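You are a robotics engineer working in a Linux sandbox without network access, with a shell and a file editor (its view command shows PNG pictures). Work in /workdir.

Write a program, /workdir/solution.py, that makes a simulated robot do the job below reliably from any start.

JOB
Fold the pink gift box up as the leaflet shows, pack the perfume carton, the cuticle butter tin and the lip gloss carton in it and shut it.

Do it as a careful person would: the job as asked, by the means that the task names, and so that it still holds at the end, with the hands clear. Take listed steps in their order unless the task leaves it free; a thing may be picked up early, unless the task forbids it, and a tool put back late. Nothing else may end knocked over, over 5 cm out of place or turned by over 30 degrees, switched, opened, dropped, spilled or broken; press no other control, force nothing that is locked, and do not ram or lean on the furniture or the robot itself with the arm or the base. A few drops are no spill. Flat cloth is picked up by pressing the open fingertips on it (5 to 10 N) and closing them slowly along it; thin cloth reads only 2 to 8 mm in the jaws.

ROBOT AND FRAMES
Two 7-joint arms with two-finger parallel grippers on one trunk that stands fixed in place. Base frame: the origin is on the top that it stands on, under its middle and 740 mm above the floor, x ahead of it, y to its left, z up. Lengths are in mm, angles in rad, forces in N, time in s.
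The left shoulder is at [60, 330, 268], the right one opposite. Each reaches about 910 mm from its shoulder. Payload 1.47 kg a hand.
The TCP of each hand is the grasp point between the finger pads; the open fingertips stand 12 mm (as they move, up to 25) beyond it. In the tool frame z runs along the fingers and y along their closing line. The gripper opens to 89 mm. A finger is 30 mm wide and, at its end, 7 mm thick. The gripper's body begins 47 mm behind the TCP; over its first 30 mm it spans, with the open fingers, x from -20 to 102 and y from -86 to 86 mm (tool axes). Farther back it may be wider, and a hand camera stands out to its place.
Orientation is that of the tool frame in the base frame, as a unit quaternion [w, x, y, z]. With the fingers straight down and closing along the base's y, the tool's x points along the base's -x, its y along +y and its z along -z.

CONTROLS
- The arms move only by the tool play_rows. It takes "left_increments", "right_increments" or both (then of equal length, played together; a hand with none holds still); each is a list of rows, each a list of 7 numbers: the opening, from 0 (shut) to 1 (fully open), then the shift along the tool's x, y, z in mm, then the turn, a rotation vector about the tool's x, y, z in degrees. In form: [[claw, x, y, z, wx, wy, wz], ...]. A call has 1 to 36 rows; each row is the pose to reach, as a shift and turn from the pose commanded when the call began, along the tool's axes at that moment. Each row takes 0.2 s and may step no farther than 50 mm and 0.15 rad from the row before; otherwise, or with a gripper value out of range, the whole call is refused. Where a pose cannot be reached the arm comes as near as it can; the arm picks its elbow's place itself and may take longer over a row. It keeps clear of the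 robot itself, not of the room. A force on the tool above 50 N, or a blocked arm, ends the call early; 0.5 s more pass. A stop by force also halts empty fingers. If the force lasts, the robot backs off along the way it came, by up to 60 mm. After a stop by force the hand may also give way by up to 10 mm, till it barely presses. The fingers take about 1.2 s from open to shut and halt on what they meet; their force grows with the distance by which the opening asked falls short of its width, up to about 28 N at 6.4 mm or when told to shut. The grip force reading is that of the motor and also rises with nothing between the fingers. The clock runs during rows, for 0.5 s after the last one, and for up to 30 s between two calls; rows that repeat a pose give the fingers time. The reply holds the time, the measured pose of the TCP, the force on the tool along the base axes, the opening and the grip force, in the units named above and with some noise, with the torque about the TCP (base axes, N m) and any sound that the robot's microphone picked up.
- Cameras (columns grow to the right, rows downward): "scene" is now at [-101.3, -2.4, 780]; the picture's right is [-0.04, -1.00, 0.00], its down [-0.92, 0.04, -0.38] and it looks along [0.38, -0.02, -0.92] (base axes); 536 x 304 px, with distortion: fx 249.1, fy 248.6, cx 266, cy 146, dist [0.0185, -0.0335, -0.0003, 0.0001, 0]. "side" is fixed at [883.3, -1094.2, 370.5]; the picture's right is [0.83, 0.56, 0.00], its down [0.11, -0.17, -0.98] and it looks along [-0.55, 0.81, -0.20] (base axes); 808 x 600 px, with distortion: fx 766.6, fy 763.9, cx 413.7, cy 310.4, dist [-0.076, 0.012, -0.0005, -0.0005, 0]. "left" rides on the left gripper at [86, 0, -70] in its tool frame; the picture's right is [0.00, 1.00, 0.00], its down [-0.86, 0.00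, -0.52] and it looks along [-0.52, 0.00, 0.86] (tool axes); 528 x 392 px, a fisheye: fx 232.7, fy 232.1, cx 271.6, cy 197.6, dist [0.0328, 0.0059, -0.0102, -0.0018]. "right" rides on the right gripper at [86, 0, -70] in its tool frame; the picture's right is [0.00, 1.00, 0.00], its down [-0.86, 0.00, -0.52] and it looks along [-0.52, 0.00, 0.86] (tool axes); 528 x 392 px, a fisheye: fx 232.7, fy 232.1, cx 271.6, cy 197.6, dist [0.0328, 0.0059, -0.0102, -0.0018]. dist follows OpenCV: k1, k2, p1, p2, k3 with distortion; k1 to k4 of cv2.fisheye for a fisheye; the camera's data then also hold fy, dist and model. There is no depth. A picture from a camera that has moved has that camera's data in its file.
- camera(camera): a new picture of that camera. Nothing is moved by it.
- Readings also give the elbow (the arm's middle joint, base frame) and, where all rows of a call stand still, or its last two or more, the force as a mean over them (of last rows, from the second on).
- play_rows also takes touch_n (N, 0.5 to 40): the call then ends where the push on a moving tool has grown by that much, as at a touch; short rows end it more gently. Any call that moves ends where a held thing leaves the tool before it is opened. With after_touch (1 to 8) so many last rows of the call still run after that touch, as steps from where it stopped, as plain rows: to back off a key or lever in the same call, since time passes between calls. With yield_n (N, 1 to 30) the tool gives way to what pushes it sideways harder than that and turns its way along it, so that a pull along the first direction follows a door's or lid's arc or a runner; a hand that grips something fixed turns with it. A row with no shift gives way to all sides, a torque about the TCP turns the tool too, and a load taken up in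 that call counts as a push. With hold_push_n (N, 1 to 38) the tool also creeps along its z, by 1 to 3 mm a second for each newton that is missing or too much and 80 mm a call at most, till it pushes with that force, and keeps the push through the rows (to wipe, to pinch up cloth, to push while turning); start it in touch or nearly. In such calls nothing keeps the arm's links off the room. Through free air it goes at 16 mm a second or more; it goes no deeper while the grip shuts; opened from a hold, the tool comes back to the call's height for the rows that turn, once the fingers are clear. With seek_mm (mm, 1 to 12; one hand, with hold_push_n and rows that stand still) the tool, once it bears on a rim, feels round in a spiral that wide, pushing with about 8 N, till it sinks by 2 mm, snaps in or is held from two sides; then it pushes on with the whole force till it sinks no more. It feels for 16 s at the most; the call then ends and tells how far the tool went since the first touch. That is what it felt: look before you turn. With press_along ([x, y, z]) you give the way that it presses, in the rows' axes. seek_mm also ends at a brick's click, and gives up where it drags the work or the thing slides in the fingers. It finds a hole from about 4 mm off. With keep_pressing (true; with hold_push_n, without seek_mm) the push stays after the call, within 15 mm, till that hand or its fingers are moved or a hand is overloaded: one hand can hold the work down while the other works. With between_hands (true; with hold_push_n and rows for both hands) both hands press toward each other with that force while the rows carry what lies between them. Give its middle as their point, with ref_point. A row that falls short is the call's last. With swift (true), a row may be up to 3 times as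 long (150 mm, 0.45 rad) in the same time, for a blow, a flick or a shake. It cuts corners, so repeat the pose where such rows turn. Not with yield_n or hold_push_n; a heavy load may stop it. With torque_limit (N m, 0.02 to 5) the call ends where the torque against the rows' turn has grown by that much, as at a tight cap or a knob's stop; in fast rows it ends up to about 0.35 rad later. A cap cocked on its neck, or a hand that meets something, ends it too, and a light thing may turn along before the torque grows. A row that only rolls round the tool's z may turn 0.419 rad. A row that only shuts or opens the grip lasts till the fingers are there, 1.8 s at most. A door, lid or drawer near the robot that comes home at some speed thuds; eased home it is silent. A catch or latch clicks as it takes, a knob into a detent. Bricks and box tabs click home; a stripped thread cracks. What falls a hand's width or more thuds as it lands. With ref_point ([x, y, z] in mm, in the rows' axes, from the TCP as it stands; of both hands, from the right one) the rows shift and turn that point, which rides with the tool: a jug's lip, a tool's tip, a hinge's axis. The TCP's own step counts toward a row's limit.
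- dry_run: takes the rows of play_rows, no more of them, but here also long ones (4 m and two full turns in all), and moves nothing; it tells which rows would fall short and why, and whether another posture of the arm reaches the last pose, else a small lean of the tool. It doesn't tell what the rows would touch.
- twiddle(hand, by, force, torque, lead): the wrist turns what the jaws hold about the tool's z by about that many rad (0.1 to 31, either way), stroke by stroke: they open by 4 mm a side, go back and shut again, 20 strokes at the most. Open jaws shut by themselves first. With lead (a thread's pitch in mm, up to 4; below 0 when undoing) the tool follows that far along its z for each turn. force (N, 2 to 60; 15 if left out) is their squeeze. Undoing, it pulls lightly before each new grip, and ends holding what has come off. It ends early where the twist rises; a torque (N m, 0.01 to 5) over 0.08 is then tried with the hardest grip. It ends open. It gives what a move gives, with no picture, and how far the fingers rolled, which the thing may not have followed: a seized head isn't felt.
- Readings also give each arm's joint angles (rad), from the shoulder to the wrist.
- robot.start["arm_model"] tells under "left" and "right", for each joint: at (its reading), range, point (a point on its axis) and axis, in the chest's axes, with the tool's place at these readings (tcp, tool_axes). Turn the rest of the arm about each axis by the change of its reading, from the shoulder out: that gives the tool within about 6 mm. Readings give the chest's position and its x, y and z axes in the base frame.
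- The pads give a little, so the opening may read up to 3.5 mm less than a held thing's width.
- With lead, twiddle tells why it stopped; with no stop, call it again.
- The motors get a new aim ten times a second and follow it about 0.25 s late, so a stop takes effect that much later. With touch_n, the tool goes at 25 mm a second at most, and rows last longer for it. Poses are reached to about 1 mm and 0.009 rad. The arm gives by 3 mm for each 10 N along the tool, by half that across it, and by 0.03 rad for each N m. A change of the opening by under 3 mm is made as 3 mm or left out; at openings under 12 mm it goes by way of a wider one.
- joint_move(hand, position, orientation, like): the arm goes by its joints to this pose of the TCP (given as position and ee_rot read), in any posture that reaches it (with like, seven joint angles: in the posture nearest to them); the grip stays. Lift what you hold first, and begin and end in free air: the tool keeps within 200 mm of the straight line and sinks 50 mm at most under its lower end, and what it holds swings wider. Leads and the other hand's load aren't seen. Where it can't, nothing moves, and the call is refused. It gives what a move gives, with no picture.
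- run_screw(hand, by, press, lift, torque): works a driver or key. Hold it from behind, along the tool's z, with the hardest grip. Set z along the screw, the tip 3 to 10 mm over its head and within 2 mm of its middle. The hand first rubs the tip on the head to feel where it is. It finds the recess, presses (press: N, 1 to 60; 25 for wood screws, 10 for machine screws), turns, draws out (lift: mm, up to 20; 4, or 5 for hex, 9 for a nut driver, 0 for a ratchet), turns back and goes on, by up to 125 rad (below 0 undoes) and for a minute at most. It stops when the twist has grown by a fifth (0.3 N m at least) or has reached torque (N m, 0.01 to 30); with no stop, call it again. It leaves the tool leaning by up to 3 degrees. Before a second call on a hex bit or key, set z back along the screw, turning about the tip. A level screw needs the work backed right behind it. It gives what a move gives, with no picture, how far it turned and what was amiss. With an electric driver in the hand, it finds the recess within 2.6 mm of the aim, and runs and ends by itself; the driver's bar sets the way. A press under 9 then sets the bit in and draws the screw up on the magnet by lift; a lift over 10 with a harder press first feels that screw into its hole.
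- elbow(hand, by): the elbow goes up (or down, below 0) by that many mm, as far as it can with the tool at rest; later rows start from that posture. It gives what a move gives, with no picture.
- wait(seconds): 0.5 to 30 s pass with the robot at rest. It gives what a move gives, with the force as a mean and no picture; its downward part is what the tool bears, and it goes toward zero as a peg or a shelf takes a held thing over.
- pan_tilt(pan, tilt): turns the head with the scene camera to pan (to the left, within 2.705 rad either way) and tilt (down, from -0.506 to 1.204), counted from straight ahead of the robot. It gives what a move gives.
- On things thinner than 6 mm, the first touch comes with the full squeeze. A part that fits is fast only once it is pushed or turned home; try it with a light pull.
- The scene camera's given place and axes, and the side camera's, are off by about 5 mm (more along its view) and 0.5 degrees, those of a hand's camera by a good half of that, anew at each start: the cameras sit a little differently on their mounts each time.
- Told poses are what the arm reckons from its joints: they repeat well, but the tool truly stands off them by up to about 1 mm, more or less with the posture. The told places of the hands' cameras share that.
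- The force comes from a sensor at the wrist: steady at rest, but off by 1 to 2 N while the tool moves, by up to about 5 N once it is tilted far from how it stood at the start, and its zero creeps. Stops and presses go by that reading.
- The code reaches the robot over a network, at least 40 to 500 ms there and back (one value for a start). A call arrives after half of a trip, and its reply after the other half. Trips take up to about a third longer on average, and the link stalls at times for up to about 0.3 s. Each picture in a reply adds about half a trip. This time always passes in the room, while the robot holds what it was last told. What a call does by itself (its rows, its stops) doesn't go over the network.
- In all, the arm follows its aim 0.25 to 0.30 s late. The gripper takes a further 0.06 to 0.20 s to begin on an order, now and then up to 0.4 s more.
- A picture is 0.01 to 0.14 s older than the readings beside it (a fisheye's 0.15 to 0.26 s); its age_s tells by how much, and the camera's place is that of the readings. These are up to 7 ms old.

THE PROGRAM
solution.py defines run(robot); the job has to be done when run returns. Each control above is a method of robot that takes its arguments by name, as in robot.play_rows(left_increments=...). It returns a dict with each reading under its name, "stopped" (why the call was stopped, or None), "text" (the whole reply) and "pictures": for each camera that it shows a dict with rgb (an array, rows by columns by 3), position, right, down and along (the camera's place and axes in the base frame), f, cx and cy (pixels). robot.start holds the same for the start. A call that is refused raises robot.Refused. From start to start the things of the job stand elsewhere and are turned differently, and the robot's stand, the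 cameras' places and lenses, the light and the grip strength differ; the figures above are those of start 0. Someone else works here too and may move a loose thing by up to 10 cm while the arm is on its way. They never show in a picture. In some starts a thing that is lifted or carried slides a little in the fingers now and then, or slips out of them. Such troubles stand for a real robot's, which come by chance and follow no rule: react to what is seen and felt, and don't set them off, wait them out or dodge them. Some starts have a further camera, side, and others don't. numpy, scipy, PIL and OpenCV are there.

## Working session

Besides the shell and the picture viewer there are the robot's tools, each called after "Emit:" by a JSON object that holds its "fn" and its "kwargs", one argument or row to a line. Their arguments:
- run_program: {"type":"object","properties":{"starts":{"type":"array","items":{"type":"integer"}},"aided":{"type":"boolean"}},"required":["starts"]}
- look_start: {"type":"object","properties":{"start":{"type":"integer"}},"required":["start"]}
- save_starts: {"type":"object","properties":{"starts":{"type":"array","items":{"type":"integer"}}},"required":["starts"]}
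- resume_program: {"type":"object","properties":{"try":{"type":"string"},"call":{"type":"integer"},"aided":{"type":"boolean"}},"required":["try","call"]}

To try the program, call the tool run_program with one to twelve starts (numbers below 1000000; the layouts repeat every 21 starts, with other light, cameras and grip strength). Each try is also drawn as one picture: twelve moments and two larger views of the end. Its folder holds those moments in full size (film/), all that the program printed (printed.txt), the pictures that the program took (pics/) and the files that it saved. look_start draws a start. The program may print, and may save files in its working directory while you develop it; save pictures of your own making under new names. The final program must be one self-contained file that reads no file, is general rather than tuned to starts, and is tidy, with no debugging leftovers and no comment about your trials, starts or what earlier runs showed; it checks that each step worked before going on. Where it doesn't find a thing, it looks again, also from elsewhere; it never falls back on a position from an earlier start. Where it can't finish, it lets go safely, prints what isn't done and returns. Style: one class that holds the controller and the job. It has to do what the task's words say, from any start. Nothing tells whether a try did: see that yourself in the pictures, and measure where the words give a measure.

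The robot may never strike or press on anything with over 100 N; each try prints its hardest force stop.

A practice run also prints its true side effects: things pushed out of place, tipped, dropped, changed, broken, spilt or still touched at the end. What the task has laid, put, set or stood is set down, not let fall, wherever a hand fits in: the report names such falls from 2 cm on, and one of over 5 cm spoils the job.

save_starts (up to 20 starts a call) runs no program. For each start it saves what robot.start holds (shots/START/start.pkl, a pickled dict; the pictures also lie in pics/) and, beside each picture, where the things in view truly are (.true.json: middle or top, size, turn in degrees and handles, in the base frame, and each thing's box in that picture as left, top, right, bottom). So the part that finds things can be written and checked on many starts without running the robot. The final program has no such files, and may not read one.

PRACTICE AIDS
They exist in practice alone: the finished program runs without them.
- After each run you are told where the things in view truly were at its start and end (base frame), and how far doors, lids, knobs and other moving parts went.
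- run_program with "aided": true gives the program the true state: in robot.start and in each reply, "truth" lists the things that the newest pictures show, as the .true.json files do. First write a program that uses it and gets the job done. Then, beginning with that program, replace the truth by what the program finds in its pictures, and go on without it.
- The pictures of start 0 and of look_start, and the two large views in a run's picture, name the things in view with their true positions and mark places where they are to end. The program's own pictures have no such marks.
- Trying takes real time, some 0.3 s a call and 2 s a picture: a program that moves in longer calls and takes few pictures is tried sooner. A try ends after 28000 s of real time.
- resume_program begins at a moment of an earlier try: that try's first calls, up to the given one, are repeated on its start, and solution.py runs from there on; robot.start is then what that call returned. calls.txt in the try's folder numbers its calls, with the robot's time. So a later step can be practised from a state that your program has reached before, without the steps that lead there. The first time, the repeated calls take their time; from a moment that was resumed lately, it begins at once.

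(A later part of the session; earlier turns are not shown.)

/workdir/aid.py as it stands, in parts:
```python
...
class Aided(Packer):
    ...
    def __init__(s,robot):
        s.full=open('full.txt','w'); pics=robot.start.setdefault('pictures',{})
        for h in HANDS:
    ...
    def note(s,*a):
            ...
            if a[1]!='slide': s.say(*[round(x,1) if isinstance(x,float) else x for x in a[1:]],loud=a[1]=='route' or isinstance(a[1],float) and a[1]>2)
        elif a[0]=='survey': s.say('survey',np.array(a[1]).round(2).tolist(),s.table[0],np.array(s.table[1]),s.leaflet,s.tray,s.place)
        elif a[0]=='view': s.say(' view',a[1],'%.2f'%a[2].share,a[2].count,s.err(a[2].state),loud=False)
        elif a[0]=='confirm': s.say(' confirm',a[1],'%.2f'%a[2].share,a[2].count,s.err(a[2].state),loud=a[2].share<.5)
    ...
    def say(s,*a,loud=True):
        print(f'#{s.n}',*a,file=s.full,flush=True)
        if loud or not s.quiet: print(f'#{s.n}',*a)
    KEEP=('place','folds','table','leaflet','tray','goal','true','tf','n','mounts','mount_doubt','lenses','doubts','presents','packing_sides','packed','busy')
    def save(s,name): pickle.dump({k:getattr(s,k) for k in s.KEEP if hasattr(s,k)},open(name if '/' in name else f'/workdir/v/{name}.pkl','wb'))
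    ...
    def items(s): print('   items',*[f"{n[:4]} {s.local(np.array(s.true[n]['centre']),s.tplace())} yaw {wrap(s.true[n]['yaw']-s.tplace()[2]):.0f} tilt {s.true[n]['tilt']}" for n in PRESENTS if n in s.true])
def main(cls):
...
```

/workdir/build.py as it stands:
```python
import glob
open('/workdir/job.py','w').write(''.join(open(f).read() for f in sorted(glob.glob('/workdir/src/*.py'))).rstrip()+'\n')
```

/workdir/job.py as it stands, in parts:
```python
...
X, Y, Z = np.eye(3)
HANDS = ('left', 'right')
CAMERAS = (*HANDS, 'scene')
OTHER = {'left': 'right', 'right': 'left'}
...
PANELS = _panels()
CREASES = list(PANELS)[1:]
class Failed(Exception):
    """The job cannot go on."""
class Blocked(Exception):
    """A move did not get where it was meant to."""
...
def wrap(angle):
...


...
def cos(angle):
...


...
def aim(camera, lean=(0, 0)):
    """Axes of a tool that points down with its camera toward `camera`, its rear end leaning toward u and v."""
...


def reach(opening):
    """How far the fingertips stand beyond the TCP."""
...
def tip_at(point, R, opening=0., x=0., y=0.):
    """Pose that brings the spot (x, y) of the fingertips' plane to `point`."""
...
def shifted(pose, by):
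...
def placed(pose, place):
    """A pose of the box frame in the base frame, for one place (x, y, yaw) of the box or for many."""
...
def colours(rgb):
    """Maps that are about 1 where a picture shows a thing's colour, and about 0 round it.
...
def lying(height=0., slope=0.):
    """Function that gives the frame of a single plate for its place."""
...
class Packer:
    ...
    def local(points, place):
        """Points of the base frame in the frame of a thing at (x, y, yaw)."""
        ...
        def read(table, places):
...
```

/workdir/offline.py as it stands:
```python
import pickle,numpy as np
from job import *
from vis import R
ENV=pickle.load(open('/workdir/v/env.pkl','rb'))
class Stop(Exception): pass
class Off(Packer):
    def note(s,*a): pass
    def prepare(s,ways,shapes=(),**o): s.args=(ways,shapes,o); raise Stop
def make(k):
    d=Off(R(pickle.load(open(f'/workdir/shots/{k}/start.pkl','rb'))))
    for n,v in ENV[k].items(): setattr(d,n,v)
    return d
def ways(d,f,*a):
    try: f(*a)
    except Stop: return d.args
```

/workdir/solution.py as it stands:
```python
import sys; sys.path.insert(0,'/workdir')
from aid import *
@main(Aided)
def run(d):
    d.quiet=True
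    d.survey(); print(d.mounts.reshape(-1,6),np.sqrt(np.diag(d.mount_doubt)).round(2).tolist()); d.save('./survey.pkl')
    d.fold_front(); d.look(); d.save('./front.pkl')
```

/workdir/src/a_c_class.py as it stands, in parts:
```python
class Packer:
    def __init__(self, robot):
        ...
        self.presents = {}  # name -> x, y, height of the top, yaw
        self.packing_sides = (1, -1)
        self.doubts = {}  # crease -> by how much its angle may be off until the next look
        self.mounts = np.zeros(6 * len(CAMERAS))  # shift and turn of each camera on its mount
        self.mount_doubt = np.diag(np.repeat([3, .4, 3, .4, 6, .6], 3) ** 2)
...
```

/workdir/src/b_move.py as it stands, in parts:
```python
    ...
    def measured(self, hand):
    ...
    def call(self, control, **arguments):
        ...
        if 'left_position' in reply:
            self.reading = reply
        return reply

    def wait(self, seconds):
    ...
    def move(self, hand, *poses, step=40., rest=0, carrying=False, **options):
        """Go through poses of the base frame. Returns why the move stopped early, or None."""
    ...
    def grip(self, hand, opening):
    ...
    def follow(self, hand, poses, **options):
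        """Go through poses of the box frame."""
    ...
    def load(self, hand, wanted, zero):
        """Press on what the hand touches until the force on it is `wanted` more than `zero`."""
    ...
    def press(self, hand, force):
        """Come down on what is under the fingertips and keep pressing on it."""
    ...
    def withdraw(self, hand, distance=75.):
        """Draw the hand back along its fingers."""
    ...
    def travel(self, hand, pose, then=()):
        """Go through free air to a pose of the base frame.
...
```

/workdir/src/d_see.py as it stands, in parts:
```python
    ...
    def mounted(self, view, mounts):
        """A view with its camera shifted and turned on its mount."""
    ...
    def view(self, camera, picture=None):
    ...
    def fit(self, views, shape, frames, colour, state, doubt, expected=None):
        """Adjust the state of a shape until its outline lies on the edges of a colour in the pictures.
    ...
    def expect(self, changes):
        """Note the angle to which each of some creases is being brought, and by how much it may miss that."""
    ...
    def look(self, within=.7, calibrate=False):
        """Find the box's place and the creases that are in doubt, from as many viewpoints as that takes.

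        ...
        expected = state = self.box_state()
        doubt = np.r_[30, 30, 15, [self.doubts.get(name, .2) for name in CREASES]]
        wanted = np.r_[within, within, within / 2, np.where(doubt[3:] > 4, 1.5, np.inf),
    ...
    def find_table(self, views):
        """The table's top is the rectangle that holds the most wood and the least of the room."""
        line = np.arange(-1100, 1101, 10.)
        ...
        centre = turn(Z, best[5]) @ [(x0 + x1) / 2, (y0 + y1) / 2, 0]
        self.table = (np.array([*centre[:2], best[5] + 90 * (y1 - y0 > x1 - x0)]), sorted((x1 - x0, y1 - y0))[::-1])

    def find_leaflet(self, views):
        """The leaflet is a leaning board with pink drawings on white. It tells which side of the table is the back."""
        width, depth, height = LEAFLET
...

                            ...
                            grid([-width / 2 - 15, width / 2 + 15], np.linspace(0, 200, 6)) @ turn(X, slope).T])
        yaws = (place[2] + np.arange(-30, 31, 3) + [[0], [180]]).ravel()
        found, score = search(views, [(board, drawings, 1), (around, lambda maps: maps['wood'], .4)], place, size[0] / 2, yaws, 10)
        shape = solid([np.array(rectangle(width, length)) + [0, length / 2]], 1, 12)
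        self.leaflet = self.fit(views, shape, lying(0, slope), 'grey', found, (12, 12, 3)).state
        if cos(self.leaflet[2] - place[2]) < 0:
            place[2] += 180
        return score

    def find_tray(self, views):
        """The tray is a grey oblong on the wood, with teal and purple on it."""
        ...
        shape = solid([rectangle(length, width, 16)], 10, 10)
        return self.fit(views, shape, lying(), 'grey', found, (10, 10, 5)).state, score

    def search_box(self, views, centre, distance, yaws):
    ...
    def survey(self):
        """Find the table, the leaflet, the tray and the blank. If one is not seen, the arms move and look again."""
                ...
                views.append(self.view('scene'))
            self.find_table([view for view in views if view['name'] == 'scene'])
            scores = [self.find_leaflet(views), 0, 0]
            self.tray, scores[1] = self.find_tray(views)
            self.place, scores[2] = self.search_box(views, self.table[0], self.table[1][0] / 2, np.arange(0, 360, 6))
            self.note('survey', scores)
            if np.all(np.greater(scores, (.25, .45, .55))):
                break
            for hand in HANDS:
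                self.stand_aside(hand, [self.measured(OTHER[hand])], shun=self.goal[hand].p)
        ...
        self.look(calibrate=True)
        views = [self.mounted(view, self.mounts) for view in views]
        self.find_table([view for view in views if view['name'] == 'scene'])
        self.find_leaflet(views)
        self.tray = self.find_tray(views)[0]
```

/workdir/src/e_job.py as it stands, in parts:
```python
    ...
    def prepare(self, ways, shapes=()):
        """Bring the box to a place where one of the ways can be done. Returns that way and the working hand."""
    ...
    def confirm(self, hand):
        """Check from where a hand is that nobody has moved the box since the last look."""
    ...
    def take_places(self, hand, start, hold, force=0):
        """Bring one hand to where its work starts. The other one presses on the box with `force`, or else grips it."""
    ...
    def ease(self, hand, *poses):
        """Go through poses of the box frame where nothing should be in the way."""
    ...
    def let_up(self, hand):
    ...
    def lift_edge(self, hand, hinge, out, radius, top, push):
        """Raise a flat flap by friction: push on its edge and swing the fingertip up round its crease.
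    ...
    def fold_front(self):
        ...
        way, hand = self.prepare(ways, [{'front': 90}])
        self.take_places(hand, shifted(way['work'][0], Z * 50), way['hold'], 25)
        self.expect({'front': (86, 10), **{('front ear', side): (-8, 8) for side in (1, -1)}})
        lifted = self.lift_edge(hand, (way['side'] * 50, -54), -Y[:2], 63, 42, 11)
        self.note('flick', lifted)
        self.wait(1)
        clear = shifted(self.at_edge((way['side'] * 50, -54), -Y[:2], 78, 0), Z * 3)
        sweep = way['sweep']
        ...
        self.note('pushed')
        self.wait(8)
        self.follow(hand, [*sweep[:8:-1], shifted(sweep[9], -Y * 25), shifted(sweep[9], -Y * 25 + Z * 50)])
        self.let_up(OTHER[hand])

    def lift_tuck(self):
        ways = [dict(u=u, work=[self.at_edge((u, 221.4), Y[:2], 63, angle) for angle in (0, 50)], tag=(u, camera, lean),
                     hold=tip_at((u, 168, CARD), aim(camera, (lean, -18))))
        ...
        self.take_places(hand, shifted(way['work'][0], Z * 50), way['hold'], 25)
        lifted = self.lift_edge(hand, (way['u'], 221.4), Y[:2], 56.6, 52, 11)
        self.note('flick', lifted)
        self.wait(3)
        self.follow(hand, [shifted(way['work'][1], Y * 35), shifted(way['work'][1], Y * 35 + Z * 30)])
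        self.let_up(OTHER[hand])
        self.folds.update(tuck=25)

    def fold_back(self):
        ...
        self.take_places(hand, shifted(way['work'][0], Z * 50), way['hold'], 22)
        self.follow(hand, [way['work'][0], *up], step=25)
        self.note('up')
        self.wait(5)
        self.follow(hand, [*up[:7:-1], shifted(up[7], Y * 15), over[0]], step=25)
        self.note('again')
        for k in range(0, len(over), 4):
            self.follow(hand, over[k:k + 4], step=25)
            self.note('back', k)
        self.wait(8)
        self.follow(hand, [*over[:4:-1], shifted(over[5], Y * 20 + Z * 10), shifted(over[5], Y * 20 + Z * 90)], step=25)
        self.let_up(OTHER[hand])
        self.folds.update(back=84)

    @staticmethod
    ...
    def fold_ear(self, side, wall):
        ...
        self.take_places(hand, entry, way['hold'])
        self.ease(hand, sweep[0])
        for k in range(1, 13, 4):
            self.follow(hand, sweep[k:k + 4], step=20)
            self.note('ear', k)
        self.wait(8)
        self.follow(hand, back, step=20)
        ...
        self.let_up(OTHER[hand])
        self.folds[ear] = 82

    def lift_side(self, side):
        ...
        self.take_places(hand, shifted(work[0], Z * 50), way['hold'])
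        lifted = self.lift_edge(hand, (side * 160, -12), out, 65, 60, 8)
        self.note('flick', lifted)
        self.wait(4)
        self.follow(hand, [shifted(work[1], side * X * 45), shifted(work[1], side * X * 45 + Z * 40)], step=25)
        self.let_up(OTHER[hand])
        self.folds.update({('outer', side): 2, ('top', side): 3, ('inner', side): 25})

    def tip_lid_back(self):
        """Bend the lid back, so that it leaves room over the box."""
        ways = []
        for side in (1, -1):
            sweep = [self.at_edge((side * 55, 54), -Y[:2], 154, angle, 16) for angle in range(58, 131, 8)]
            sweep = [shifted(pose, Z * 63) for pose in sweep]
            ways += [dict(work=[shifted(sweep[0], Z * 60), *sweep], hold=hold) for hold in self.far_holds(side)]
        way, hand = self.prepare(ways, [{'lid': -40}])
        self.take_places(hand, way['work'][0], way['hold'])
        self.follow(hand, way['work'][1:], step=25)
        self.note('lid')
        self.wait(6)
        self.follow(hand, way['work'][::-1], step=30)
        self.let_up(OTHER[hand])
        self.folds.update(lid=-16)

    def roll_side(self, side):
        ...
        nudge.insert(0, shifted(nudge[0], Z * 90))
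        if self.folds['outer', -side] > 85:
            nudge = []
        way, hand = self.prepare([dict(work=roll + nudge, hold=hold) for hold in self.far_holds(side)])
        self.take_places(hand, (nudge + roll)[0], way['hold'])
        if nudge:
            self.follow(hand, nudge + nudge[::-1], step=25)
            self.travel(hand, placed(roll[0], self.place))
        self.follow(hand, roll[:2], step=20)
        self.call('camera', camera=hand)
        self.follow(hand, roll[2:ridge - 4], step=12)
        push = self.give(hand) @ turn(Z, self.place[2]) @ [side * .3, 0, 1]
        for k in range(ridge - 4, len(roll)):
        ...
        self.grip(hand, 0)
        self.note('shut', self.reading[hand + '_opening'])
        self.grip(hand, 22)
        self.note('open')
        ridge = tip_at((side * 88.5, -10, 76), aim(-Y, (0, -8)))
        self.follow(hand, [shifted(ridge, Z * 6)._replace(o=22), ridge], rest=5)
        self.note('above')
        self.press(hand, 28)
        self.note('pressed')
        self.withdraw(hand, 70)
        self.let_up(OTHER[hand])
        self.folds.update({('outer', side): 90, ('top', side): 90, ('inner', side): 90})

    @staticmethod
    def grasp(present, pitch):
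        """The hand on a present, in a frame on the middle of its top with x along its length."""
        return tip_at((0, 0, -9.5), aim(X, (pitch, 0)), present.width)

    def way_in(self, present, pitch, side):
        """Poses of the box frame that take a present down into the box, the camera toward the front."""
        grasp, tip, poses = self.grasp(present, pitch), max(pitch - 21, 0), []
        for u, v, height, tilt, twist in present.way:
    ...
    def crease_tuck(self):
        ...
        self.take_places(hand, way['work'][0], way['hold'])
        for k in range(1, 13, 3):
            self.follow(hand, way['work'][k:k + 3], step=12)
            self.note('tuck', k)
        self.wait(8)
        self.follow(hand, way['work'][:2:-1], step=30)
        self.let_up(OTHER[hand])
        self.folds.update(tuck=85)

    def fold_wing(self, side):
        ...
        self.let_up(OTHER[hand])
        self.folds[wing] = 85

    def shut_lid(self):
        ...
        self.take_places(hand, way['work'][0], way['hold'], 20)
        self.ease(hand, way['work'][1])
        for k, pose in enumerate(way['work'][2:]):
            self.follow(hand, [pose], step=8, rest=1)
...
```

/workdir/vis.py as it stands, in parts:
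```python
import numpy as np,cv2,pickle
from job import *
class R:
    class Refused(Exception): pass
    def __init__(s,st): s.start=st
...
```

```bash
cd /workdir && for r in runs/04[1-9]* runs/05* runs/06*; do a=$(stat -c %Y $r/solution.py); b=$(stat -c %Y $r/film.png); echo $r $((b-a)) s, $(wc -l < $r/calls.txt) calls, $(tail -1 $r/calls.txt | cut -d' ' -f2) sim, $(ls $r/pics/*.png | wc -l) pics; done; ls -la --time-style=full-iso runs/061_start2 runs/061_start2/pics | awk '{print $7,$9}' | sort | cut -c1-8,19-; cat > t.py <<'E'
from offline import *
np.set_printoptions(precision=0,suppress=True)
for k in range(20):
    e=ENV[k]; print(k,e['table'][0],np.array(e['table'][1]),'box',Packer.local(np.r_[e['place'][:2],0],e['table'][0])[:2],round(wrap(e['place'][2]-e['table'][0][2])),'leaf',Packer.local(np.r_[e['leaflet'][:2],0],e['table'][0])[:2],round(wrap(e['leaflet'][2]-e['table'][0][2])),'tray',Packer.local(np.r_[e['tray'][:2],0],e['table'][0])[:2])
E
python t.py; nproc; ps aux --sort=-%cpu | head -5
```

```text
runs/041_start9 -1798151219 s, 175 calls, 428.4 sim, 15 pics
runs/042_start9 -1798151755 s, 217 calls, 503.5 sim, 10 pics
runs/043_start9 -1798152401 s, 223 calls, 506.7 sim, 11 pics
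runs/044_start9 -1798152602 s, 227 calls, 512.2 sim, 3 pics
runs/045_start9 -1798152812 s, 221 calls, 512.4 sim, 9 pics
runs/046_start9 -1798152985 s, 222 calls, 509.4 sim, 9 pics
runs/047_start9 -1798153442 s, 218 calls, 518.7 sim, 6 pics
runs/048_start9 -1798153652 s, 235 calls, 537.9 sim, 5 pics
runs/049_start9 -1798154146 s, 334 calls, 792.1 sim, 16 pics
runs/050_start9 -1798154876 s, 346 calls, 808.4 sim, 13 pics
runs/051_start9 -1798155576 s, 339 calls, 799.9 sim, 6 pics
runs/052_start9 -1798155953 s, 348 calls, 804.1 sim, 7 pics
runs/053_start9 -1798156418 s, 351 calls, 816.9 sim, 6 pics
runs/054_start9 -1798156745 s, 334 calls, 786.4 sim, 4 pics
runs/055_start9 -1798157013 s, 344 calls, 803.8 sim, 6 pics
runs/056_start9 -1798157427 s, 427 calls, 1017.2 sim, 13 pics
runs/057_start9 -1798158099 s, 467 calls, 1122.5 sim, 9 pics
runs/058_start9 -1798158855 s, 473 calls, 1130.5 sim, 6 pics
runs/059_start9 -1798159120 s, 490 calls, 1146.3 sim, 6 pics
runs/060_start9 -1798159614 s, 394 calls, 911.4 sim, 15 pics
runs/061_start2 -1798161628 s, 31 calls, 92.3 sim, 15 pics
 
 
 
 
 
00:00:00 000_left.json
00:00:00 000_left.png
00:00:00 000_right.json
00:00:00 000_right.png
00:00:00 000_scene.json
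00:00:00 000_scene.png
00:00:00 000_side.json
00:00:00 000_side.png
00:00:00 002_scene.json
00:00:00 002_scene.png
00:00:00 004_scene.json
00:00:00 004_scene.png
00:00:00 006_scene.json
00:00:00 006_scene.png
00:00:00 008_scene.json
00:00:00 008_scene.png
00:00:00 010_scene.json
00:00:00 010_scene.png
00:00:00 015_left.json
00:00:00 015_left.png
00:00:00 019_left.json
00:00:00 019_left.png
00:00:00 020_right.json
00:00:00 020_right.png
00:00:00 024_left.json
00:00:00 024_left.png
00:00:00 027_left.json
00:00:00 027_left.png
00:00:00 032_left.json
00:00:00 032_left.png
00:00:00 calls.txt
00:00:00 film.png
01:20:28 ..
01:20:28 solution.py
01:21:38 .
01:21:38 pics
01:21:38 look0025.pkl
01:21:39 survey.pkl
01:22:11 full.txt
01:22:11 printed.txt
01:22:11 log.pkl
01:22:20 film
01:22:20 .
01:22:20 ..
0 [ -50. -123.   88.] [1220  800] box [ -77. -248.] 2 leaf [-48.  51.] -3 tray [ 364. -277.]
1 [ -95. -118.   86.] [1220  800] box [ -13. -284.] 18 leaf [-21.  -1.] 6 tray [ 384. -298.]
2 [ 320. -177.  272.] [1220  800] box [ -24. -219.] -6 leaf [-32.  76.] -5 tray [ 367. -152.]
3 [ 335. -175.  270.] [1220  800] box [ -35. -237.] 3 leaf [-5. 50.] 1 tray [ 375. -121.]
4 [ 335. -185.  270.] [1220  800] box [ -41. -233.] 7 leaf [-30.  58.] 8 tray [ 364. -123.]
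5 [ -35. -135.   90.] [1220  800] box [ -53. -245.] 26 leaf [104.  58.] 3 tray [ 325. -199.]
6 [-42.   7.  45.] [1220  800] box [  28. -236.] 26 leaf [-15.  48.] -1 tray [ 367. -307.]
7 [ 295. -225.  270.] [1220  800] box [ -56. -253.] 6 leaf [72. 49.] -3 tray [ 331. -239.]
8 [-85. 135.  90.] [1220  800] box [ -91. -247.] -18 leaf [-39.  54.] -2 tray [ 360. -213.]
9 [34. 71. 46.] [1220  800] box [ -28. -236.] 10 leaf [-82.  72.] -4 tray [ 381. -273.]
10 [-49.  -0.  45.] [1220  800] box [  24. -211.] 37 leaf [-17.  53.] 5 tray [ 362. -247.]
11 [ 335. -185.  270.] [1220  800] box [ -32. -232.] -2 leaf [-31.  58.] 0 tray [ 317. -170.]
12 [ 338. -188.   88.] [1220  800] box [ 25. 220.] -159 leaf [ -48. -253.] 16 tray [-380.  215.]
13 [-85. -85.  90.] [1220  800] box [ -21. -237.] 17 leaf [72. 54.] -10 tray [ 351. -309.]
14 [ 335. -165.  270.] [1220  800] box [ -42. -222.] 4 leaf [-4. 61.] 3 tray [ 353. -110.]
15 [ -25. -115.   90.] [1220  800] box [ -17. -234.] 11 leaf [-5. 71.] 7 tray [ 304. -146.]
16 [ 325. -175.  270.] [1220  800] box [ -16. -238.] -12 leaf [77. 51.] -7 tray [ 367. -116.]
17 [-105.  125.   90.] [1220  800] box [ -42. -247.] 21 leaf [46. 32.] -8 tray [ 378. -190.]
18 [ 315. -235.   90.] [1220  800] box [ 72. 260.] -174 leaf [ 83. -63.] 14 tray [-292.  233.]
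19 [ 335. -155.  270.] [1220  800] box [  15. -223.] -1 leaf [-1. 61.] -2 tray [ 405. -230.]
2
USER       PID %CPU %MEM    VSZ   RSS TTY      STAT START   TIME COMMAND
agent     6458  2.6  0.0   5724  3072 ?        S    01:24   0:00 bash /dev/fd/3
root      2861  0.2  0.0      0     0 ?        I    Dec24   0:39 [kdamond.0]
root         1  0.2  0.3  65984 13552 ?        S<Ll Dec24   0:47 /process_api --firecracker-init --addr 0.0.0.0:2024 --max-ws-buffer-size 32768 --block-local-connections --log-vsock-port 5002 --control-vsock-port 5001 --listen-vsock-port 2024 --tcp-readiness-only --auth-required
```

```bash
cd /workdir && python - <<'E'
import re
p='src/d_see.py'; s=open(p).read()
s=s.replace('''        """The table's top is the rectangle that holds the most wood and the least of the room."""''','''        """The table's top is the rectangle that holds the most wood and the least of the room. The blank lies in front."""''')
s=s.replace('''        self.table = (np.array([*centre[:2], best[5] + 90 * (y1 - y0 > x1 - x0)]), sorted((x1 - x0, y1 - y0))[::-1])
''','''        place = np.array([*centre[:2], best[5] + 90 * (y1 - y0 > x1 - x0)])
        place[2] += 180 * (self.local(self.place * [1, 1, 0], place)[1] > 0)
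        self.table = (place, sorted((x1 - x0, y1 - y0))[::-1])
''')
s=s.replace('''        """The leaflet is a leaning board with pink drawings on white. It tells which side of the table is the back."""''','''        """The leaflet is a leaning board with pink drawings on white that faces the table's front."""''')
s=s.replace('''        yaws = (place[2] + np.arange(-30, 31, 3) + [[0], [180]]).ravel()
''','''        yaws = place[2] + np.arange(-30, 31, 3)
''')
s=s.replace('''        if cos(self.leaflet[2] - place[2]) < 0:
            place[2] += 180
        return score
''','''        return score
''')
s=s.replace('''            self.find_table([view for view in views if view['name'] == 'scene'])
            scores = [self.find_leaflet(views), 0, 0]
            self.tray, scores[1] = self.find_tray(views)
            self.place, scores[2] = self.search_box(views, self.table[0], self.table[1][0] / 2, np.arange(0, 360, 6))
            self.note('survey', scores)
            if np.all(np.greater(scores, (.25, .45, .55))):
                break
''','''            self.place, score = self.search_box(views, (100, 0), 560, np.arange(0, 360, 6))
            scores = [score, *self.find_room(views)]
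            self.note('survey', scores, views)
            if np.all(np.greater(scores, (.55, .25, .45))):
                break
''')
s=s.replace('''        views = [self.mounted(view, self.mounts) for view in views]
        self.find_table([view for view in views if view['name'] == 'scene'])
        self.find_leaflet(views)
        self.tray = self.find_tray(views)[0]
''','''        self.find_room([self.mounted(view, self.mounts) for view in views])
''')
s=s.replace('''        return self.fit(views, shape, lying(), 'grey', found, (10, 10, 5)).state, score
''','''        self.tray = self.fit(views, shape, lying(), 'grey', found, (10, 10, 5)).state
        return score

    def find_room(self, views):
        """Find the table, the leaflet and the tray. Returns how well the last two were seen."""
        self.find_table([view for view in views if view['name'] == 'scene'])
        return self.find_leaflet(views), self.find_tray(views)
''')
open(p,'w').write(s)
p='aid.py'; s=open(p).read()
s=s.replace("elif a[0]=='survey': s.say(","elif a[0]=='survey': pickle.dump([{k:v for k,v in w.items() if k!='maps'} for w in a[2]],open('surveyviews.pkl','wb')); s.say(")
s=s.replace("s.say('survey',np.array(a[1]).round(2).tolist()","s.say('survey',np.array(a[1],float).round(2).tolist()")
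s=s.replace("print(f'#{s.n}',*a,file=s.full,flush=True)","print(f'#{s.n} [{time.time()-s.t0:.0f}/{time.process_time():.0f}]',*a,file=s.full,flush=True)")
s=s.replace("s.full=open('full.txt','w');","s.t0=time.time(); s.full=open('full.txt','w');")
open(p,'w').write(s)
E
python build.py
cat > t.py <<'E'
from offline import *
import time
np.set_printoptions(precision=0,suppress=True)
E={}
for k in range(20):
    st=pickle.load(open(f'/workdir/shots/{k}/start.pkl','rb')); d=Off(R(st)); t=time.time()
    views=[d.view(c,st['pictures'][c]) for c in CAMERAS]
    d.place,sc=d.search_box(views,(100,0),560,np.arange(0,360,6)); t1=time.time()-t
    r=d.find_room(views)
    e=ENV[k]; print(k,np.round([sc,*r],2).tolist(),d.table[0],np.array(d.table[1]),d.place-e['place'],d.leaflet-e['leaflet'],d.tray-e['tray'],'%.1f %.1f'%(t1,time.time()-t))
    e.update(table=d.table,leaflet=d.leaflet,tray=d.tray)
pickle.dump(ENV,open('v/env2.pkl','wb'))
E
python t.py
```

```text
0 [1.0700000524520874, 0.8100000023841858, 0.8799999952316284] [  66. -140.   86.] [1220.  540.] [-7.  2.  0.] [ 2. -2. -1.] [0. 3. 1.] 0.2 0.7
1 [1.0499999523162842, 0.7400000095367432, 1.059999942779541] [ 22.  48. 106.] [910. 400.] [ 0.  1. -2.] [ 0. -1. -0.] [ -0.   1. 181.] 0.2 0.6
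2 [0.8700000047683716, 1.0700000524520874, 1.0299999713897705] [ 335. -170.  270.] [1230.  800.] [ -8.  -2. 358.] [-0.  0.  0.] [-5.  4.  0.] 0.2 0.6
3 [0.8500000238418579, 1.0299999713897705, 1.1799999475479126] [ 211. -298.  269.] [980. 540.] [  2.   4. 357.] [0. 0. 0.] [   7.    1. -180.] 0.2 0.6
4 [0.9900000095367432, 1.059999942779541, 1.159999966621399] [ 215. -255.  270.] [1060.  560.] [ -2.   0. 359.] [ 0. -0.  0.] [  -2.    3. -180.] 0.2 0.6
5 [1.0, 0.7599999904632568, 1.100000023841858] [ 25. -50.  90.] [1050.  660.] [ 2. -4. -2.] [ 0. -0. -0.] [ -0.   1. 180.] 0.2 0.6
6 [0.9599999785423279, 0.7599999904632568, 1.0] [  67. -103.   45.] [1220.  490.] [4. 4. 1.] [-4. -1. -0.] [   1.    3. -180.] 0.2 0.5
7 [0.9100000262260437, 1.1200000047683716, 0.7799999713897705] [ 125. -360.  270.] [950. 460.] [  2.   1. 360.] [0. 0. 0.] [ -2.   5. 181.] 0.2 0.5
8 [1.0499999523162842, 0.7599999904632568, 1.1100000143051147] [-105.  175.   90.] [1140.  840.] [-6.  4.  0.] [-0.  1. -0.] [ 6. -8.  0.] 0.2 0.6
9 [1.0199999809265137, 0.6499999761581421, 0.7699999809265137] [163.  -0.  45.] [1140.  500.] [ 4. -6. -2.] [-4. -2. -0.] [ 6.  7. -0.] 0.2 0.6
10 [0.949999988079071, 0.6499999761581421, 1.2799999713897705] [  54. -102.   46.] [1220.  510.] [-1.  4.  2.] [-3. -5. -0.] [  -2.    0. -180.] 0.2 0.6
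11 [0.9399999976158142, 1.100000023841858, 0.3700000047683716] [313.  47. 239.] [830. 540.] [ -3.  -7. 362.] [-0.  1.  0.] [ 277. 1005. -185.] 0.2 0.6
12 [0.9700000286102295, 1.0099999904632568, 1.0700000524520874] [ 335. -179.  268.] [1230.  790.] [ -3.   3. 359.] [-219.    7.  150.] [-3.  5. -0.] 0.2 0.7
13 [1.1299999952316284, 0.4399999976158142, 1.25] [  70. -170.   90.] [1110.  490.] [-4. -6.  1.] [-0. -0. -0.] [  -2.   -1. -180.] 0.2 0.6
14 [0.9100000262260437, 1.0499999523162842, 1.25] [ 345. -160.  270.] [1230.  820.] [  3.   3. 362.] [-0.  0. -0.] [  2.  -1. 179.] 0.2 0.6
15 [1.159999966621399, 0.5699999928474426, 0.7799999713897705] [ -17. -135.   89.] [1240.  780.] [ 3. -4.  1.] [ 2. -6. -1.] [  -1.    4. -180.] 0.2 0.6
16 [0.9700000286102295, 0.8299999833106995, 0.3799999952316284] [340.  80.   0.] [810. 750.] [ -3.  -1. 360.] [  -4.  -74. -260.] [ 332. 1056.  -77.] 0.2 0.6
17 [0.8500000238418579, 1.0299999713897705, 1.1200000047683716] [ 13. 245. 107.] [1030.  360.] [-2.  5.  3.] [-0. -4. -0.] [-0. -4. -0.] 0.2 0.6
18 [0.8600000143051147, 1.0199999809265137, 1.1799999475479126] [ 110. -365.  270.] [940. 450.] [ -3.  -5. 360.] [-39. -14. 174.] [ 2.  3. -0.] 0.2 0.5
19 [0.9100000262260437, 1.0, 0.8600000143051147] [ 210. -240.  270.] [1050.  550.] [ -4.   2. 361.] [-3. -2.  0.] [  3.   4. 180.] 0.2 0.5
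```

```bash
cd /workdir && ls runs/060_start9/pics/*.png | tr '\n' ' '; cat cam.py | head -30; cat mont.py; cat shots/2/pics/000_right.true.json | head -c 1500
```

```text
runs/060_start9/pics/407_side.png runs/060_start9/pics/408_scene.png runs/060_start9/pics/409_side.png runs/060_start9/pics/417_right.png runs/060_start9/pics/422_left.png runs/060_start9/pics/423_right.png runs/060_start9/pics/424_scene.png runs/060_start9/pics/433_right.png runs/060_start9/pics/438_left.png runs/060_start9/pics/439_right.png runs/060_start9/pics/440_scene.png runs/060_start9/pics/450_left.png runs/060_start9/pics/455_left.png runs/060_start9/pics/456_right.png runs/060_start9/pics/457_scene.png import numpy as np, json, cv2
def load(png):
    c=json.load(open(png[:-4]+'.json')); c={k:(np.array(v) if isinstance(v,list) else v) for k,v in c.items()}
    c['rgb']=cv2.imread(png)[:,:,::-1].copy(); return c
def project(c,P):
    P=np.asarray(P,float); D=P-c['position']; X=D@c['right'];Y=D@c['down'];Z=D@c['along']; k=c['dist']
    if c['model']=='fisheye':
        r=np.hypot(X,Y)+1e-9; t=np.arctan2(r,Z); t2=t*t; s=t*(1+t2*(k[0]+t2*(k[1]+t2*(k[2]+t2*k[3]))))/r; x=X*s;y=Y*s
    else:
        x=X/Z;y=Y/Z;r2=x*x+y*y; g=1+r2*(k[0]+r2*(k[1]+r2*k[4])); x,y=x*g+2*k[2]*x*y+k[3]*(r2+2*x*x),y*g+k[2]*(r2+2*y*y)+2*k[3]*x*y
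    return np.stack([c['cx']+c['f']*x,c['cy']+c['fy']*y],-1)
def rect(c,o,a,b,ar,br,s=1.0):
    A,B=np.meshgrid(np.arange(ar[0],ar[1],1/s),np.arange(br[0],br[1],1/s))
    uv=project(c,np.array(o)+A[...,None]*np.array(a)+B[...,None]*np.array(b)).astype(np.float32)
    return cv2.remap(c['rgb'],uv[...,0],uv[...,1],cv2.INTER_CUBIC)
def ray(c,uv):
    p=np.array(uv,float).reshape(-1,1,2); K=np.array([[c['f'],0,c['cx']],[0,c['fy'],c['cy']],[0,0,1]])
    n=(cv2.fisheye.undistortPoints(p,K,np.array(c['dist'])) if c['model']=='fisheye' else cv2.undistortPoints(p,K,np.array(c['dist'])))[:,0]
    return n[:,:1]*c['right']+n[:,1:]*c['down']+c['along']
def hit(c,uv,z=0):
    r=ray(c,uv); return c['position']+r*((z-c['position'][2])/r[:,2:])
import sys
from PIL import Image, ImageDraw
def mont(paths, out, cols=3, scale=1.0, crop=None, labels=None):
    ims=[]
    for i,p in enumerate(paths):
        im=Image.open(p).convert('RGB')
        if crop: im=im.crop(crop)
        if scale!=1: im=im.resize((int(im.width*scale),int(im.height*scale)),Image.LANCZOS)
        ImageDraw.Draw(im).text((3,3),labels[i] if labels else '/'.join(p.split('/')[-3:]),fill=(255,255,0))
        ims.append(im)
    w=max(i.width for i in ims);h=max(i.height for i in ims)
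    rows=(len(ims)+cols-1)//cols
    M=Image.new('RGB',(w*cols,h*rows))
    for k,im in enumerate(ims): M.paste(im,((k%cols)*w,(k//cols)*h))
    M.save(out)
if __name__=='__main__':
    mont(sys.argv[4:],sys.argv[1],int(sys.argv[2]),float(sys.argv[3]))
{"time_s": 0.0, "things": [{"name": "pink gift box", "centre": [100.0, -158.0, 2.0], "size": [186.0, 108.0, 3.0], "yaw": -94.0, "tilt": 0, "foot_top_z": [0.0, 3.0]}, {"name": "perfume carton", "centre": [186.0, -546.0, 13.0], "size": [70.0, 36.0, 18.0], "yaw": -83.0, "tilt": 0, "foot_top_z": [4.0, 22.0], "box": [297, 181, 338, 209]}, {"name": "pink gift box inside", "top": [104.0, -158.0, 3.0], "size": [142.0, 81.0], "yaw": -94.0}, {"name": "cuticle butter tin", "centre": [107.0, -556.0, 13.0], "size": [47.0, 47.0, 17.0], "yaw": -83.0, "tilt": 0, "foot_top_z": [4.0, 21.0], "box": [300, 136, 332, 167]}, {"name": "lip gloss carton", "centre": [256.0, -538.0, 13.0], "size": [95.0, 20.0, 17.0], "yaw": -83.0, "tilt": 0, "foot_top_z": [4.0, 21.0], "box": [293, 217, 344, 236]}, {"name": "gift box leaflet", "centre": [492.0, -152.0, 133.0], "size": [420.0, 193.0, 265.0], "yaw": -94.0, "tilt": 0, "foot_top_z": [0.0, 265.0], "box": [344, 242, 523, 400]}, {"name": "present tray", "centre": [177.0, -548.0, 5.0], "size": [130.0, 240.0, 10.0], "yaw": -83.0, "tilt": 0, "foot_top_z": [0.0, 10.0], "box": [272, 114, 355, 244]}, {"name": "pink gift box left lid wing", "centre": [277.0, -65.0, 2.0], "handles": [[289.0, -43.0, 2.0]], "moves": "turns", "axis": [1.0, -0.07, 0.0], "pivot": [273.0, -88.0, 2.0], "now": 0.0, "shut_open": [90.0, 0.0], "box": [472, 207, 492, 236]}, {"name": "pink gift box tuck flap", "centre": [349.0, -175.0, 2.0], "handles": [[369.0, -177.0, 2.0]], "moves": "turns", "ax
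```

```bash
cd /workdir && cat > t.py <<'E'
from job import *
from cam import load
rows=[]
for f in ['runs/060_start9/pics/417_right.png','runs/060_start9/pics/433_right.png','runs/060_start9/pics/455_left.png','runs/060_start9/pics/456_right.png']:
    c=load(f); m=colours(c['rgb']); 
    k=np.dstack([np.clip(m[n],0,1)*255 for n in ('perfume carton','cuticle butter tin','lip gloss carton')]).astype(np.uint8)
    rows.append(np.vstack([c['rgb'],k]))
cv2.imwrite('v/a.png',cv2.resize(np.hstack(rows)[:,:,::-1],None,fx=.75,fy=.75,interpolation=cv2.INTER_AREA))
E
python t.py
```

```text
(no output)
```

View /workdir/v/a.png

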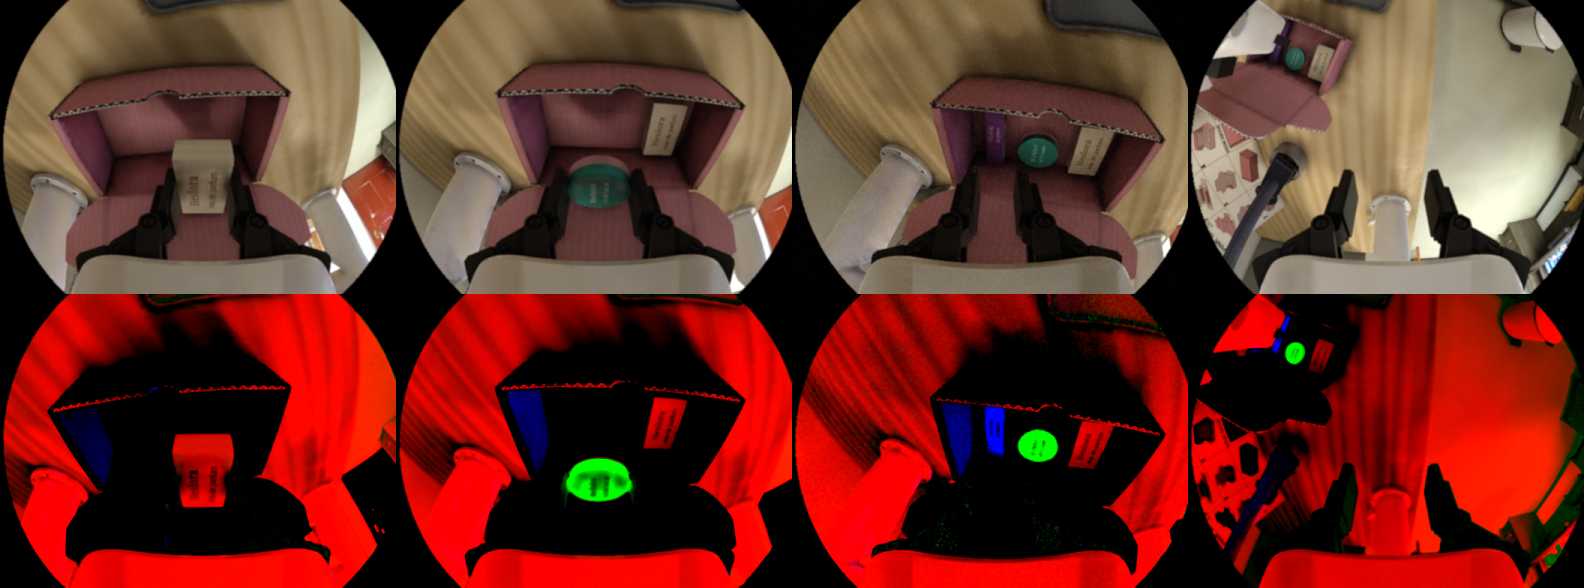

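```bash
cd /workdir && cp -r src v/src_0130 && python - <<'E'
p='src/e_job.py'; s=open(p).read()
def rep(a,b,n=1):
    global s
    assert s.count(a)>=1,a
    s=s.replace(a,b) if n==0 else s.replace(a,b,n)
rep('''        lifted = self.lift_edge(hand, (way['side'] * 50, -54), -Y[:2], 63, 42, 11)
        self.note('flick', lifted)
        self.wait(1)
''','''        if flat and not self.lift_edge(hand, (way['side'] * 50, -54), -Y[:2], 63, 42, 11):
            raise Blocked('the front wall slipped off the fingertip')
''')
rep('''        self.take_places(hand, shifted(way['work'][0], Z * 50), way['hold'], 25)
        self.expect({'front': (86, 10), **{('front ear', side): (-8, 8) for side in (1, -1)}})
''','''        self.take_places(hand, shifted(way['work'][0], Z * 50), way['hold'], 25)
        flat = self.folds['front'] < 10
        self.expect({'front': (86, 10), **{('front ear', side): (-8, 8) for side in (1, -1)}})
''')
rep('''        self.wait(8)
        self.follow(hand, [*sweep[:8:-1], shifted(sweep[9], -Y * 25), shifted(sweep[9], -Y * 25 + Z * 50)])
        self.let_up(OTHER[hand])
''','''        self.wait(8)
        self.follow(hand, [*sweep[:8:-1], shifted(sweep[9], -Y * 25), shifted(sweep[9], -Y * 25 + Z * 50)])
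        self.let_up(OTHER[hand])
''')
rep('''        lifted = self.lift_edge(hand, (way['u'], 221.4), Y[:2], 56.6, 52, 11)
        self.note('flick', lifted)
''','''        self.expect({'tuck': (24, 10)})
        self.lift_edge(hand, (way['u'], 221.4), Y[:2], 56.6, 52, 11)
''')
rep("        self.folds.update(tuck=25)\n","")
rep('''        self.follow(hand, [way['work'][0], *up], step=25)
        self.note('up')
        self.wait(5)
        self.follow(hand, [*up[:7:-1], shifted(up[7], Y * 15), over[0]], step=25)
        self.note('again')
        for k in range(0, len(over), 4):
            self.follow(hand, over[k:k + 4], step=25)
            self.note('back', k)
''','''        low = self.folds['back'] < 50
        self.expect({'back': (80, 10), 'lid': (0, 8), 'tuck': (None, 8),
                     **{(part, side): (None, 6) for part in ('back ear', 'wing') for side in (1, -1)}})
        if low:
            self.follow(hand, [way['work'][0], *up], step=25)
            self.note('up')
            self.wait(5)
            self.follow(hand, [*up[:7:-1], shifted(up[7], Y * 15)], step=25)
        self.follow(hand, over, step=25)
        self.note('over')
''')
rep("        self.folds.update(back=84)\n","")
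rep('''        self.ease(hand, sweep[0])
        for k in range(1, 13, 4):
            self.follow(hand, sweep[k:k + 4], step=20)
            self.note('ear', k)
''','''        self.expect({ear: (82, 10), PANELS[ear][0]: (None, 6), **({('wing', side): (None, 8), 'lid': (None, 4)} if wall > 0 else {})})
        self.ease(hand, sweep[0])
        self.follow(hand, sweep[1:], step=20)
        self.note('ear')
''')
rep("        self.folds[ear] = 82\n","")
rep('''        lifted = self.lift_edge(hand, (side * 160, -12), out, 65, 60, 8)
        self.note('flick', lifted)
''','''        self.expect({('outer', side): (None, 4), ('top', side): (3, 3), ('inner', side): (25, 10)})
        self.lift_edge(hand, (side * 160, -12), out, 65, 60, 8)
''')
rep("        self.folds.update({('outer', side): 2, ('top', side): 3, ('inner', side): 25})\n","")
rep('''        self.follow(hand, way['work'][1:], step=25)
        self.note('lid')
''','''        self.expect({'lid': (-14, 10), 'tuck': (None, 6)})
        self.follow(hand, way['work'][1:], step=25)
        self.note('lid')
''')
rep("        self.folds.update(lid=-16)\n","")
rep('''        if nudge:
            self.follow(hand, nudge + nudge[::-1], step=25)
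            self.travel(hand, placed(roll[0], self.place))
        self.follow(hand, roll[:2], step=20)
        self.call('camera', camera=hand)
''','''        self.expect({'front': (None, 5), 'back': (None, 5), 'lid': (None, 5), ('outer', side): (None, 20), ('top', side): (None, 20),
                     ('inner', side): (None, 20), ('front ear', side): (None, 5), ('back ear', side): (None, 5)})
        if nudge:
            self.follow(hand, nudge + nudge[::-1], step=25)
            self.travel(hand, placed(roll[0], self.place))
        self.follow(hand, roll[:2], step=20)
''')
rep('''        self.note('shut', self.reading[hand + '_opening'])
        self.grip(hand, 22)
''','''        self.note('shut', self.reading[hand + '_opening'])
        if not 6.5 < self.measured(hand).o < 13:
            raise Blocked('the side walls did not close over the ears')
        self.grip(hand, 22)
''')
rep('''        self.press(hand, 28)
        self.note('pressed')
        self.withdraw(hand, 70)
        self.let_up(OTHER[hand])
        self.folds.update({('outer', side): 90, ('top', side): 90, ('inner', side): 90})
''','''        self.press(hand, 28)
        self.note('pressed')
        if self.clicks > clicks:
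            self.lock(side)
        self.withdraw(hand, 70)
        self.let_up(OTHER[hand])

    def lock(self, side):
        """Note that a side's tabs have clicked home, which holds its walls and ears square."""
        self.locked.add(side)
        for name, angle in ((('outer', side), 92), (('top', side), 92), (('inner', side), 86), (('front ear', side), 90),
                            (('back ear', side), 90), ('front', 89), ('back', 89)):
            self.folds[name], self.doubts[name] = angle, 2
''')
rep('''        self.follow(hand, roll[2:ridge - 4], step=12)
''','''        clicks = self.clicks
        self.follow(hand, roll[2:ridge - 4], step=12)
''')
rep("        if self.folds['outer', -side] > 85:\n","        if self.locked:\n")
rep('''        for k in range(1, 13, 3):
            self.follow(hand, way['work'][k:k + 3], step=12)
            self.note('tuck', k)
''','''        self.expect({'tuck': (88, 10), 'lid': (None, 8)})
        self.follow(hand, way['work'][1:], step=12)
        self.note('tuck')
''')
rep("        self.folds.update(tuck=85)\n","")
rep('''        self.ease(hand, sweep[0])
        for k in range(1, 13, 3):
            self.follow(hand, sweep[k:k + 3], step=20)
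            self.note('wing', k)
''','''        self.expect({wing: (89, 10), 'lid': (None, 5), 'tuck': (None, 5)})
        self.ease(hand, sweep[0])
        self.follow(hand, sweep[1:], step=20)
        self.note('wing')
''')
rep("        self.folds[wing] = 85\n","")
rep('''        self.ease(hand, way['work'][1])
''','''        self.expect({'lid': (90, 10), 'tuck': (90, 8), **{('wing', side): (None, 5) for side in (1, -1)}})
        self.ease(hand, way['work'][1])
''')
rep('''        self.wait(8)
        self.withdraw(hand, 50)
        self.note('released')
        self.let_up(OTHER[hand])
        self.folds.update(lid=90, tuck=90)
''','''        self.wait(4)
        self.withdraw(hand, 50)
        self.note('released')
        self.let_up(OTHER[hand])

    def press_lid(self):
        """Press the lid's front edge home."""
        way, hand = self.prepare([dict(work=[tip_at((0, -38, 100), aim(camera)), tip_at((0, -38, 62), aim(camera))])
                                  for camera in (X, -X, Y, -Y)])
        self.travel(hand, placed(shifted(way['work'][0], Z * 20), self.place))
        self.confirm(hand)
        self.expect({'lid': (91, 8)})
        self.follow(hand, way['work'], step=8, touch_n=12)
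        self.move(hand, self.goal[hand], rest=8, hold_push_n=12)
        self.note('pressed', self.measured(hand).p[2] - reach(0))
        self.withdraw(hand, 70)
''')
s+='''
    # ---- The job

    def let_go(self):
        """Bring both hands clear, the one that holds the box last. A present in the hand goes back where it lay."""
        for hand in sorted(HANDS, key=lambda hand: hand in self.busy):
            with contextlib.suppress(Blocked):
                if self.measured(hand).p[2] < 230:
                    self.let_up(hand)
        self.busy.clear()

    def ensure(self, what, done, step, *arguments):
        """Do a step, and look, until it is done."""
        for _ in range(5):
            if done():
                return
            self.note('step', what)
            try:
                step(*arguments)
            except Blocked as trouble:
                print(f'Trying again to {what}: {trouble}')
                self.let_go()
            self.look()
        if not done():
            raise Failed(f'could not {what}')

    def bend(self, what, crease, angle, step, *arguments):
        self.ensure(what, lambda: self.folds[crease] > angle, step, *arguments)

    def fold_tray(self):
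        self.bend('fold the front wall up', 'front', 74, self.fold_front)
        self.bend('bend the tuck flap', 'tuck', 14, self.lift_tuck)
        self.bend('fold the back wall up', 'back', 70, self.fold_back)
        for side, (wall, ear) in itertools.product((1, -1), ((-1, 'front ear'), (1, 'back ear'))):
            self.bend(f'turn a {ear} in', (ear, side), 68, self.fold_ear, side, wall)
        for side in (-1, 1):
            self.ensure('bend a side flap', lambda: sum(self.folds[part, side] for part in ('outer', 'top', 'inner')) > 18,
                        self.lift_side, side)
            self.ensure('roll a side wall in', lambda: side in self.locked, self.roll_side, side)
            self.ensure('tip the lid back', lambda: self.folds['lid'] < -7, self.tip_lid_back)

    def fold_lid(self):
        self.bend('fold the tuck flap', 'tuck', 76, self.crease_tuck)
        for side in (1, -1):
            self.bend('fold a wing of the lid', ('wing', side), 82, self.fold_wing, side)
        self.bend('bring the lid down', 'lid', 66, self.shut_lid)
        self.bend('press the lid home', 'lid', 87, self.press_lid)
'''
open(p,'w').write(s)

p='src/a_c_class.py'; s=open(p).read()
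rep("        self.packing_sides = (1, -1)\n","        self.packing_sides = (1, -1)\n        self.locked, self.clicks = set(), 0  # sides whose tabs are home, and clicks heard\n")
open(p,'w').write(s)
p='src/b_move.py'; s=open(p).read()
rep("            self.reading = reply\n","            self.reading = reply\n        self.clicks += str(reply.get('heard')).count('click')\n")
open(p,'w').write(s)
p='src/d_see.py'; s=open(p).read()
rep("[self.doubts.get(name, .2) for name in CREASES]]","[self.doubts.get(name, 1.5 if abs(self.folds[name]) > 3 else .2) for name in CREASES]]")
open(p,'w').write(s)
p='aid.py'; s=open(p).read()
rep("'packed','busy')","'packed','busy','locked','clicks')")
rep("        elif a[0]=='view':","        elif a[0]=='step': s.say('STEP',a[1],loud=False); s.save(f'./at{s.n:04d}.pkl')\n        elif a[0]=='view':")
open(p,'w').write(s)
E
python build.py
cat > solution.py <<'E'
import sys; sys.path.insert(0,'/workdir')
from aid import *
@main(Aided)
def run(d):
    d.quiet=True
    d.survey(); print(np.sqrt(np.diag(d.mount_doubt)).round(2).tolist()[:12])
    d.fold_tray()
E
```

```text
(no output)
```

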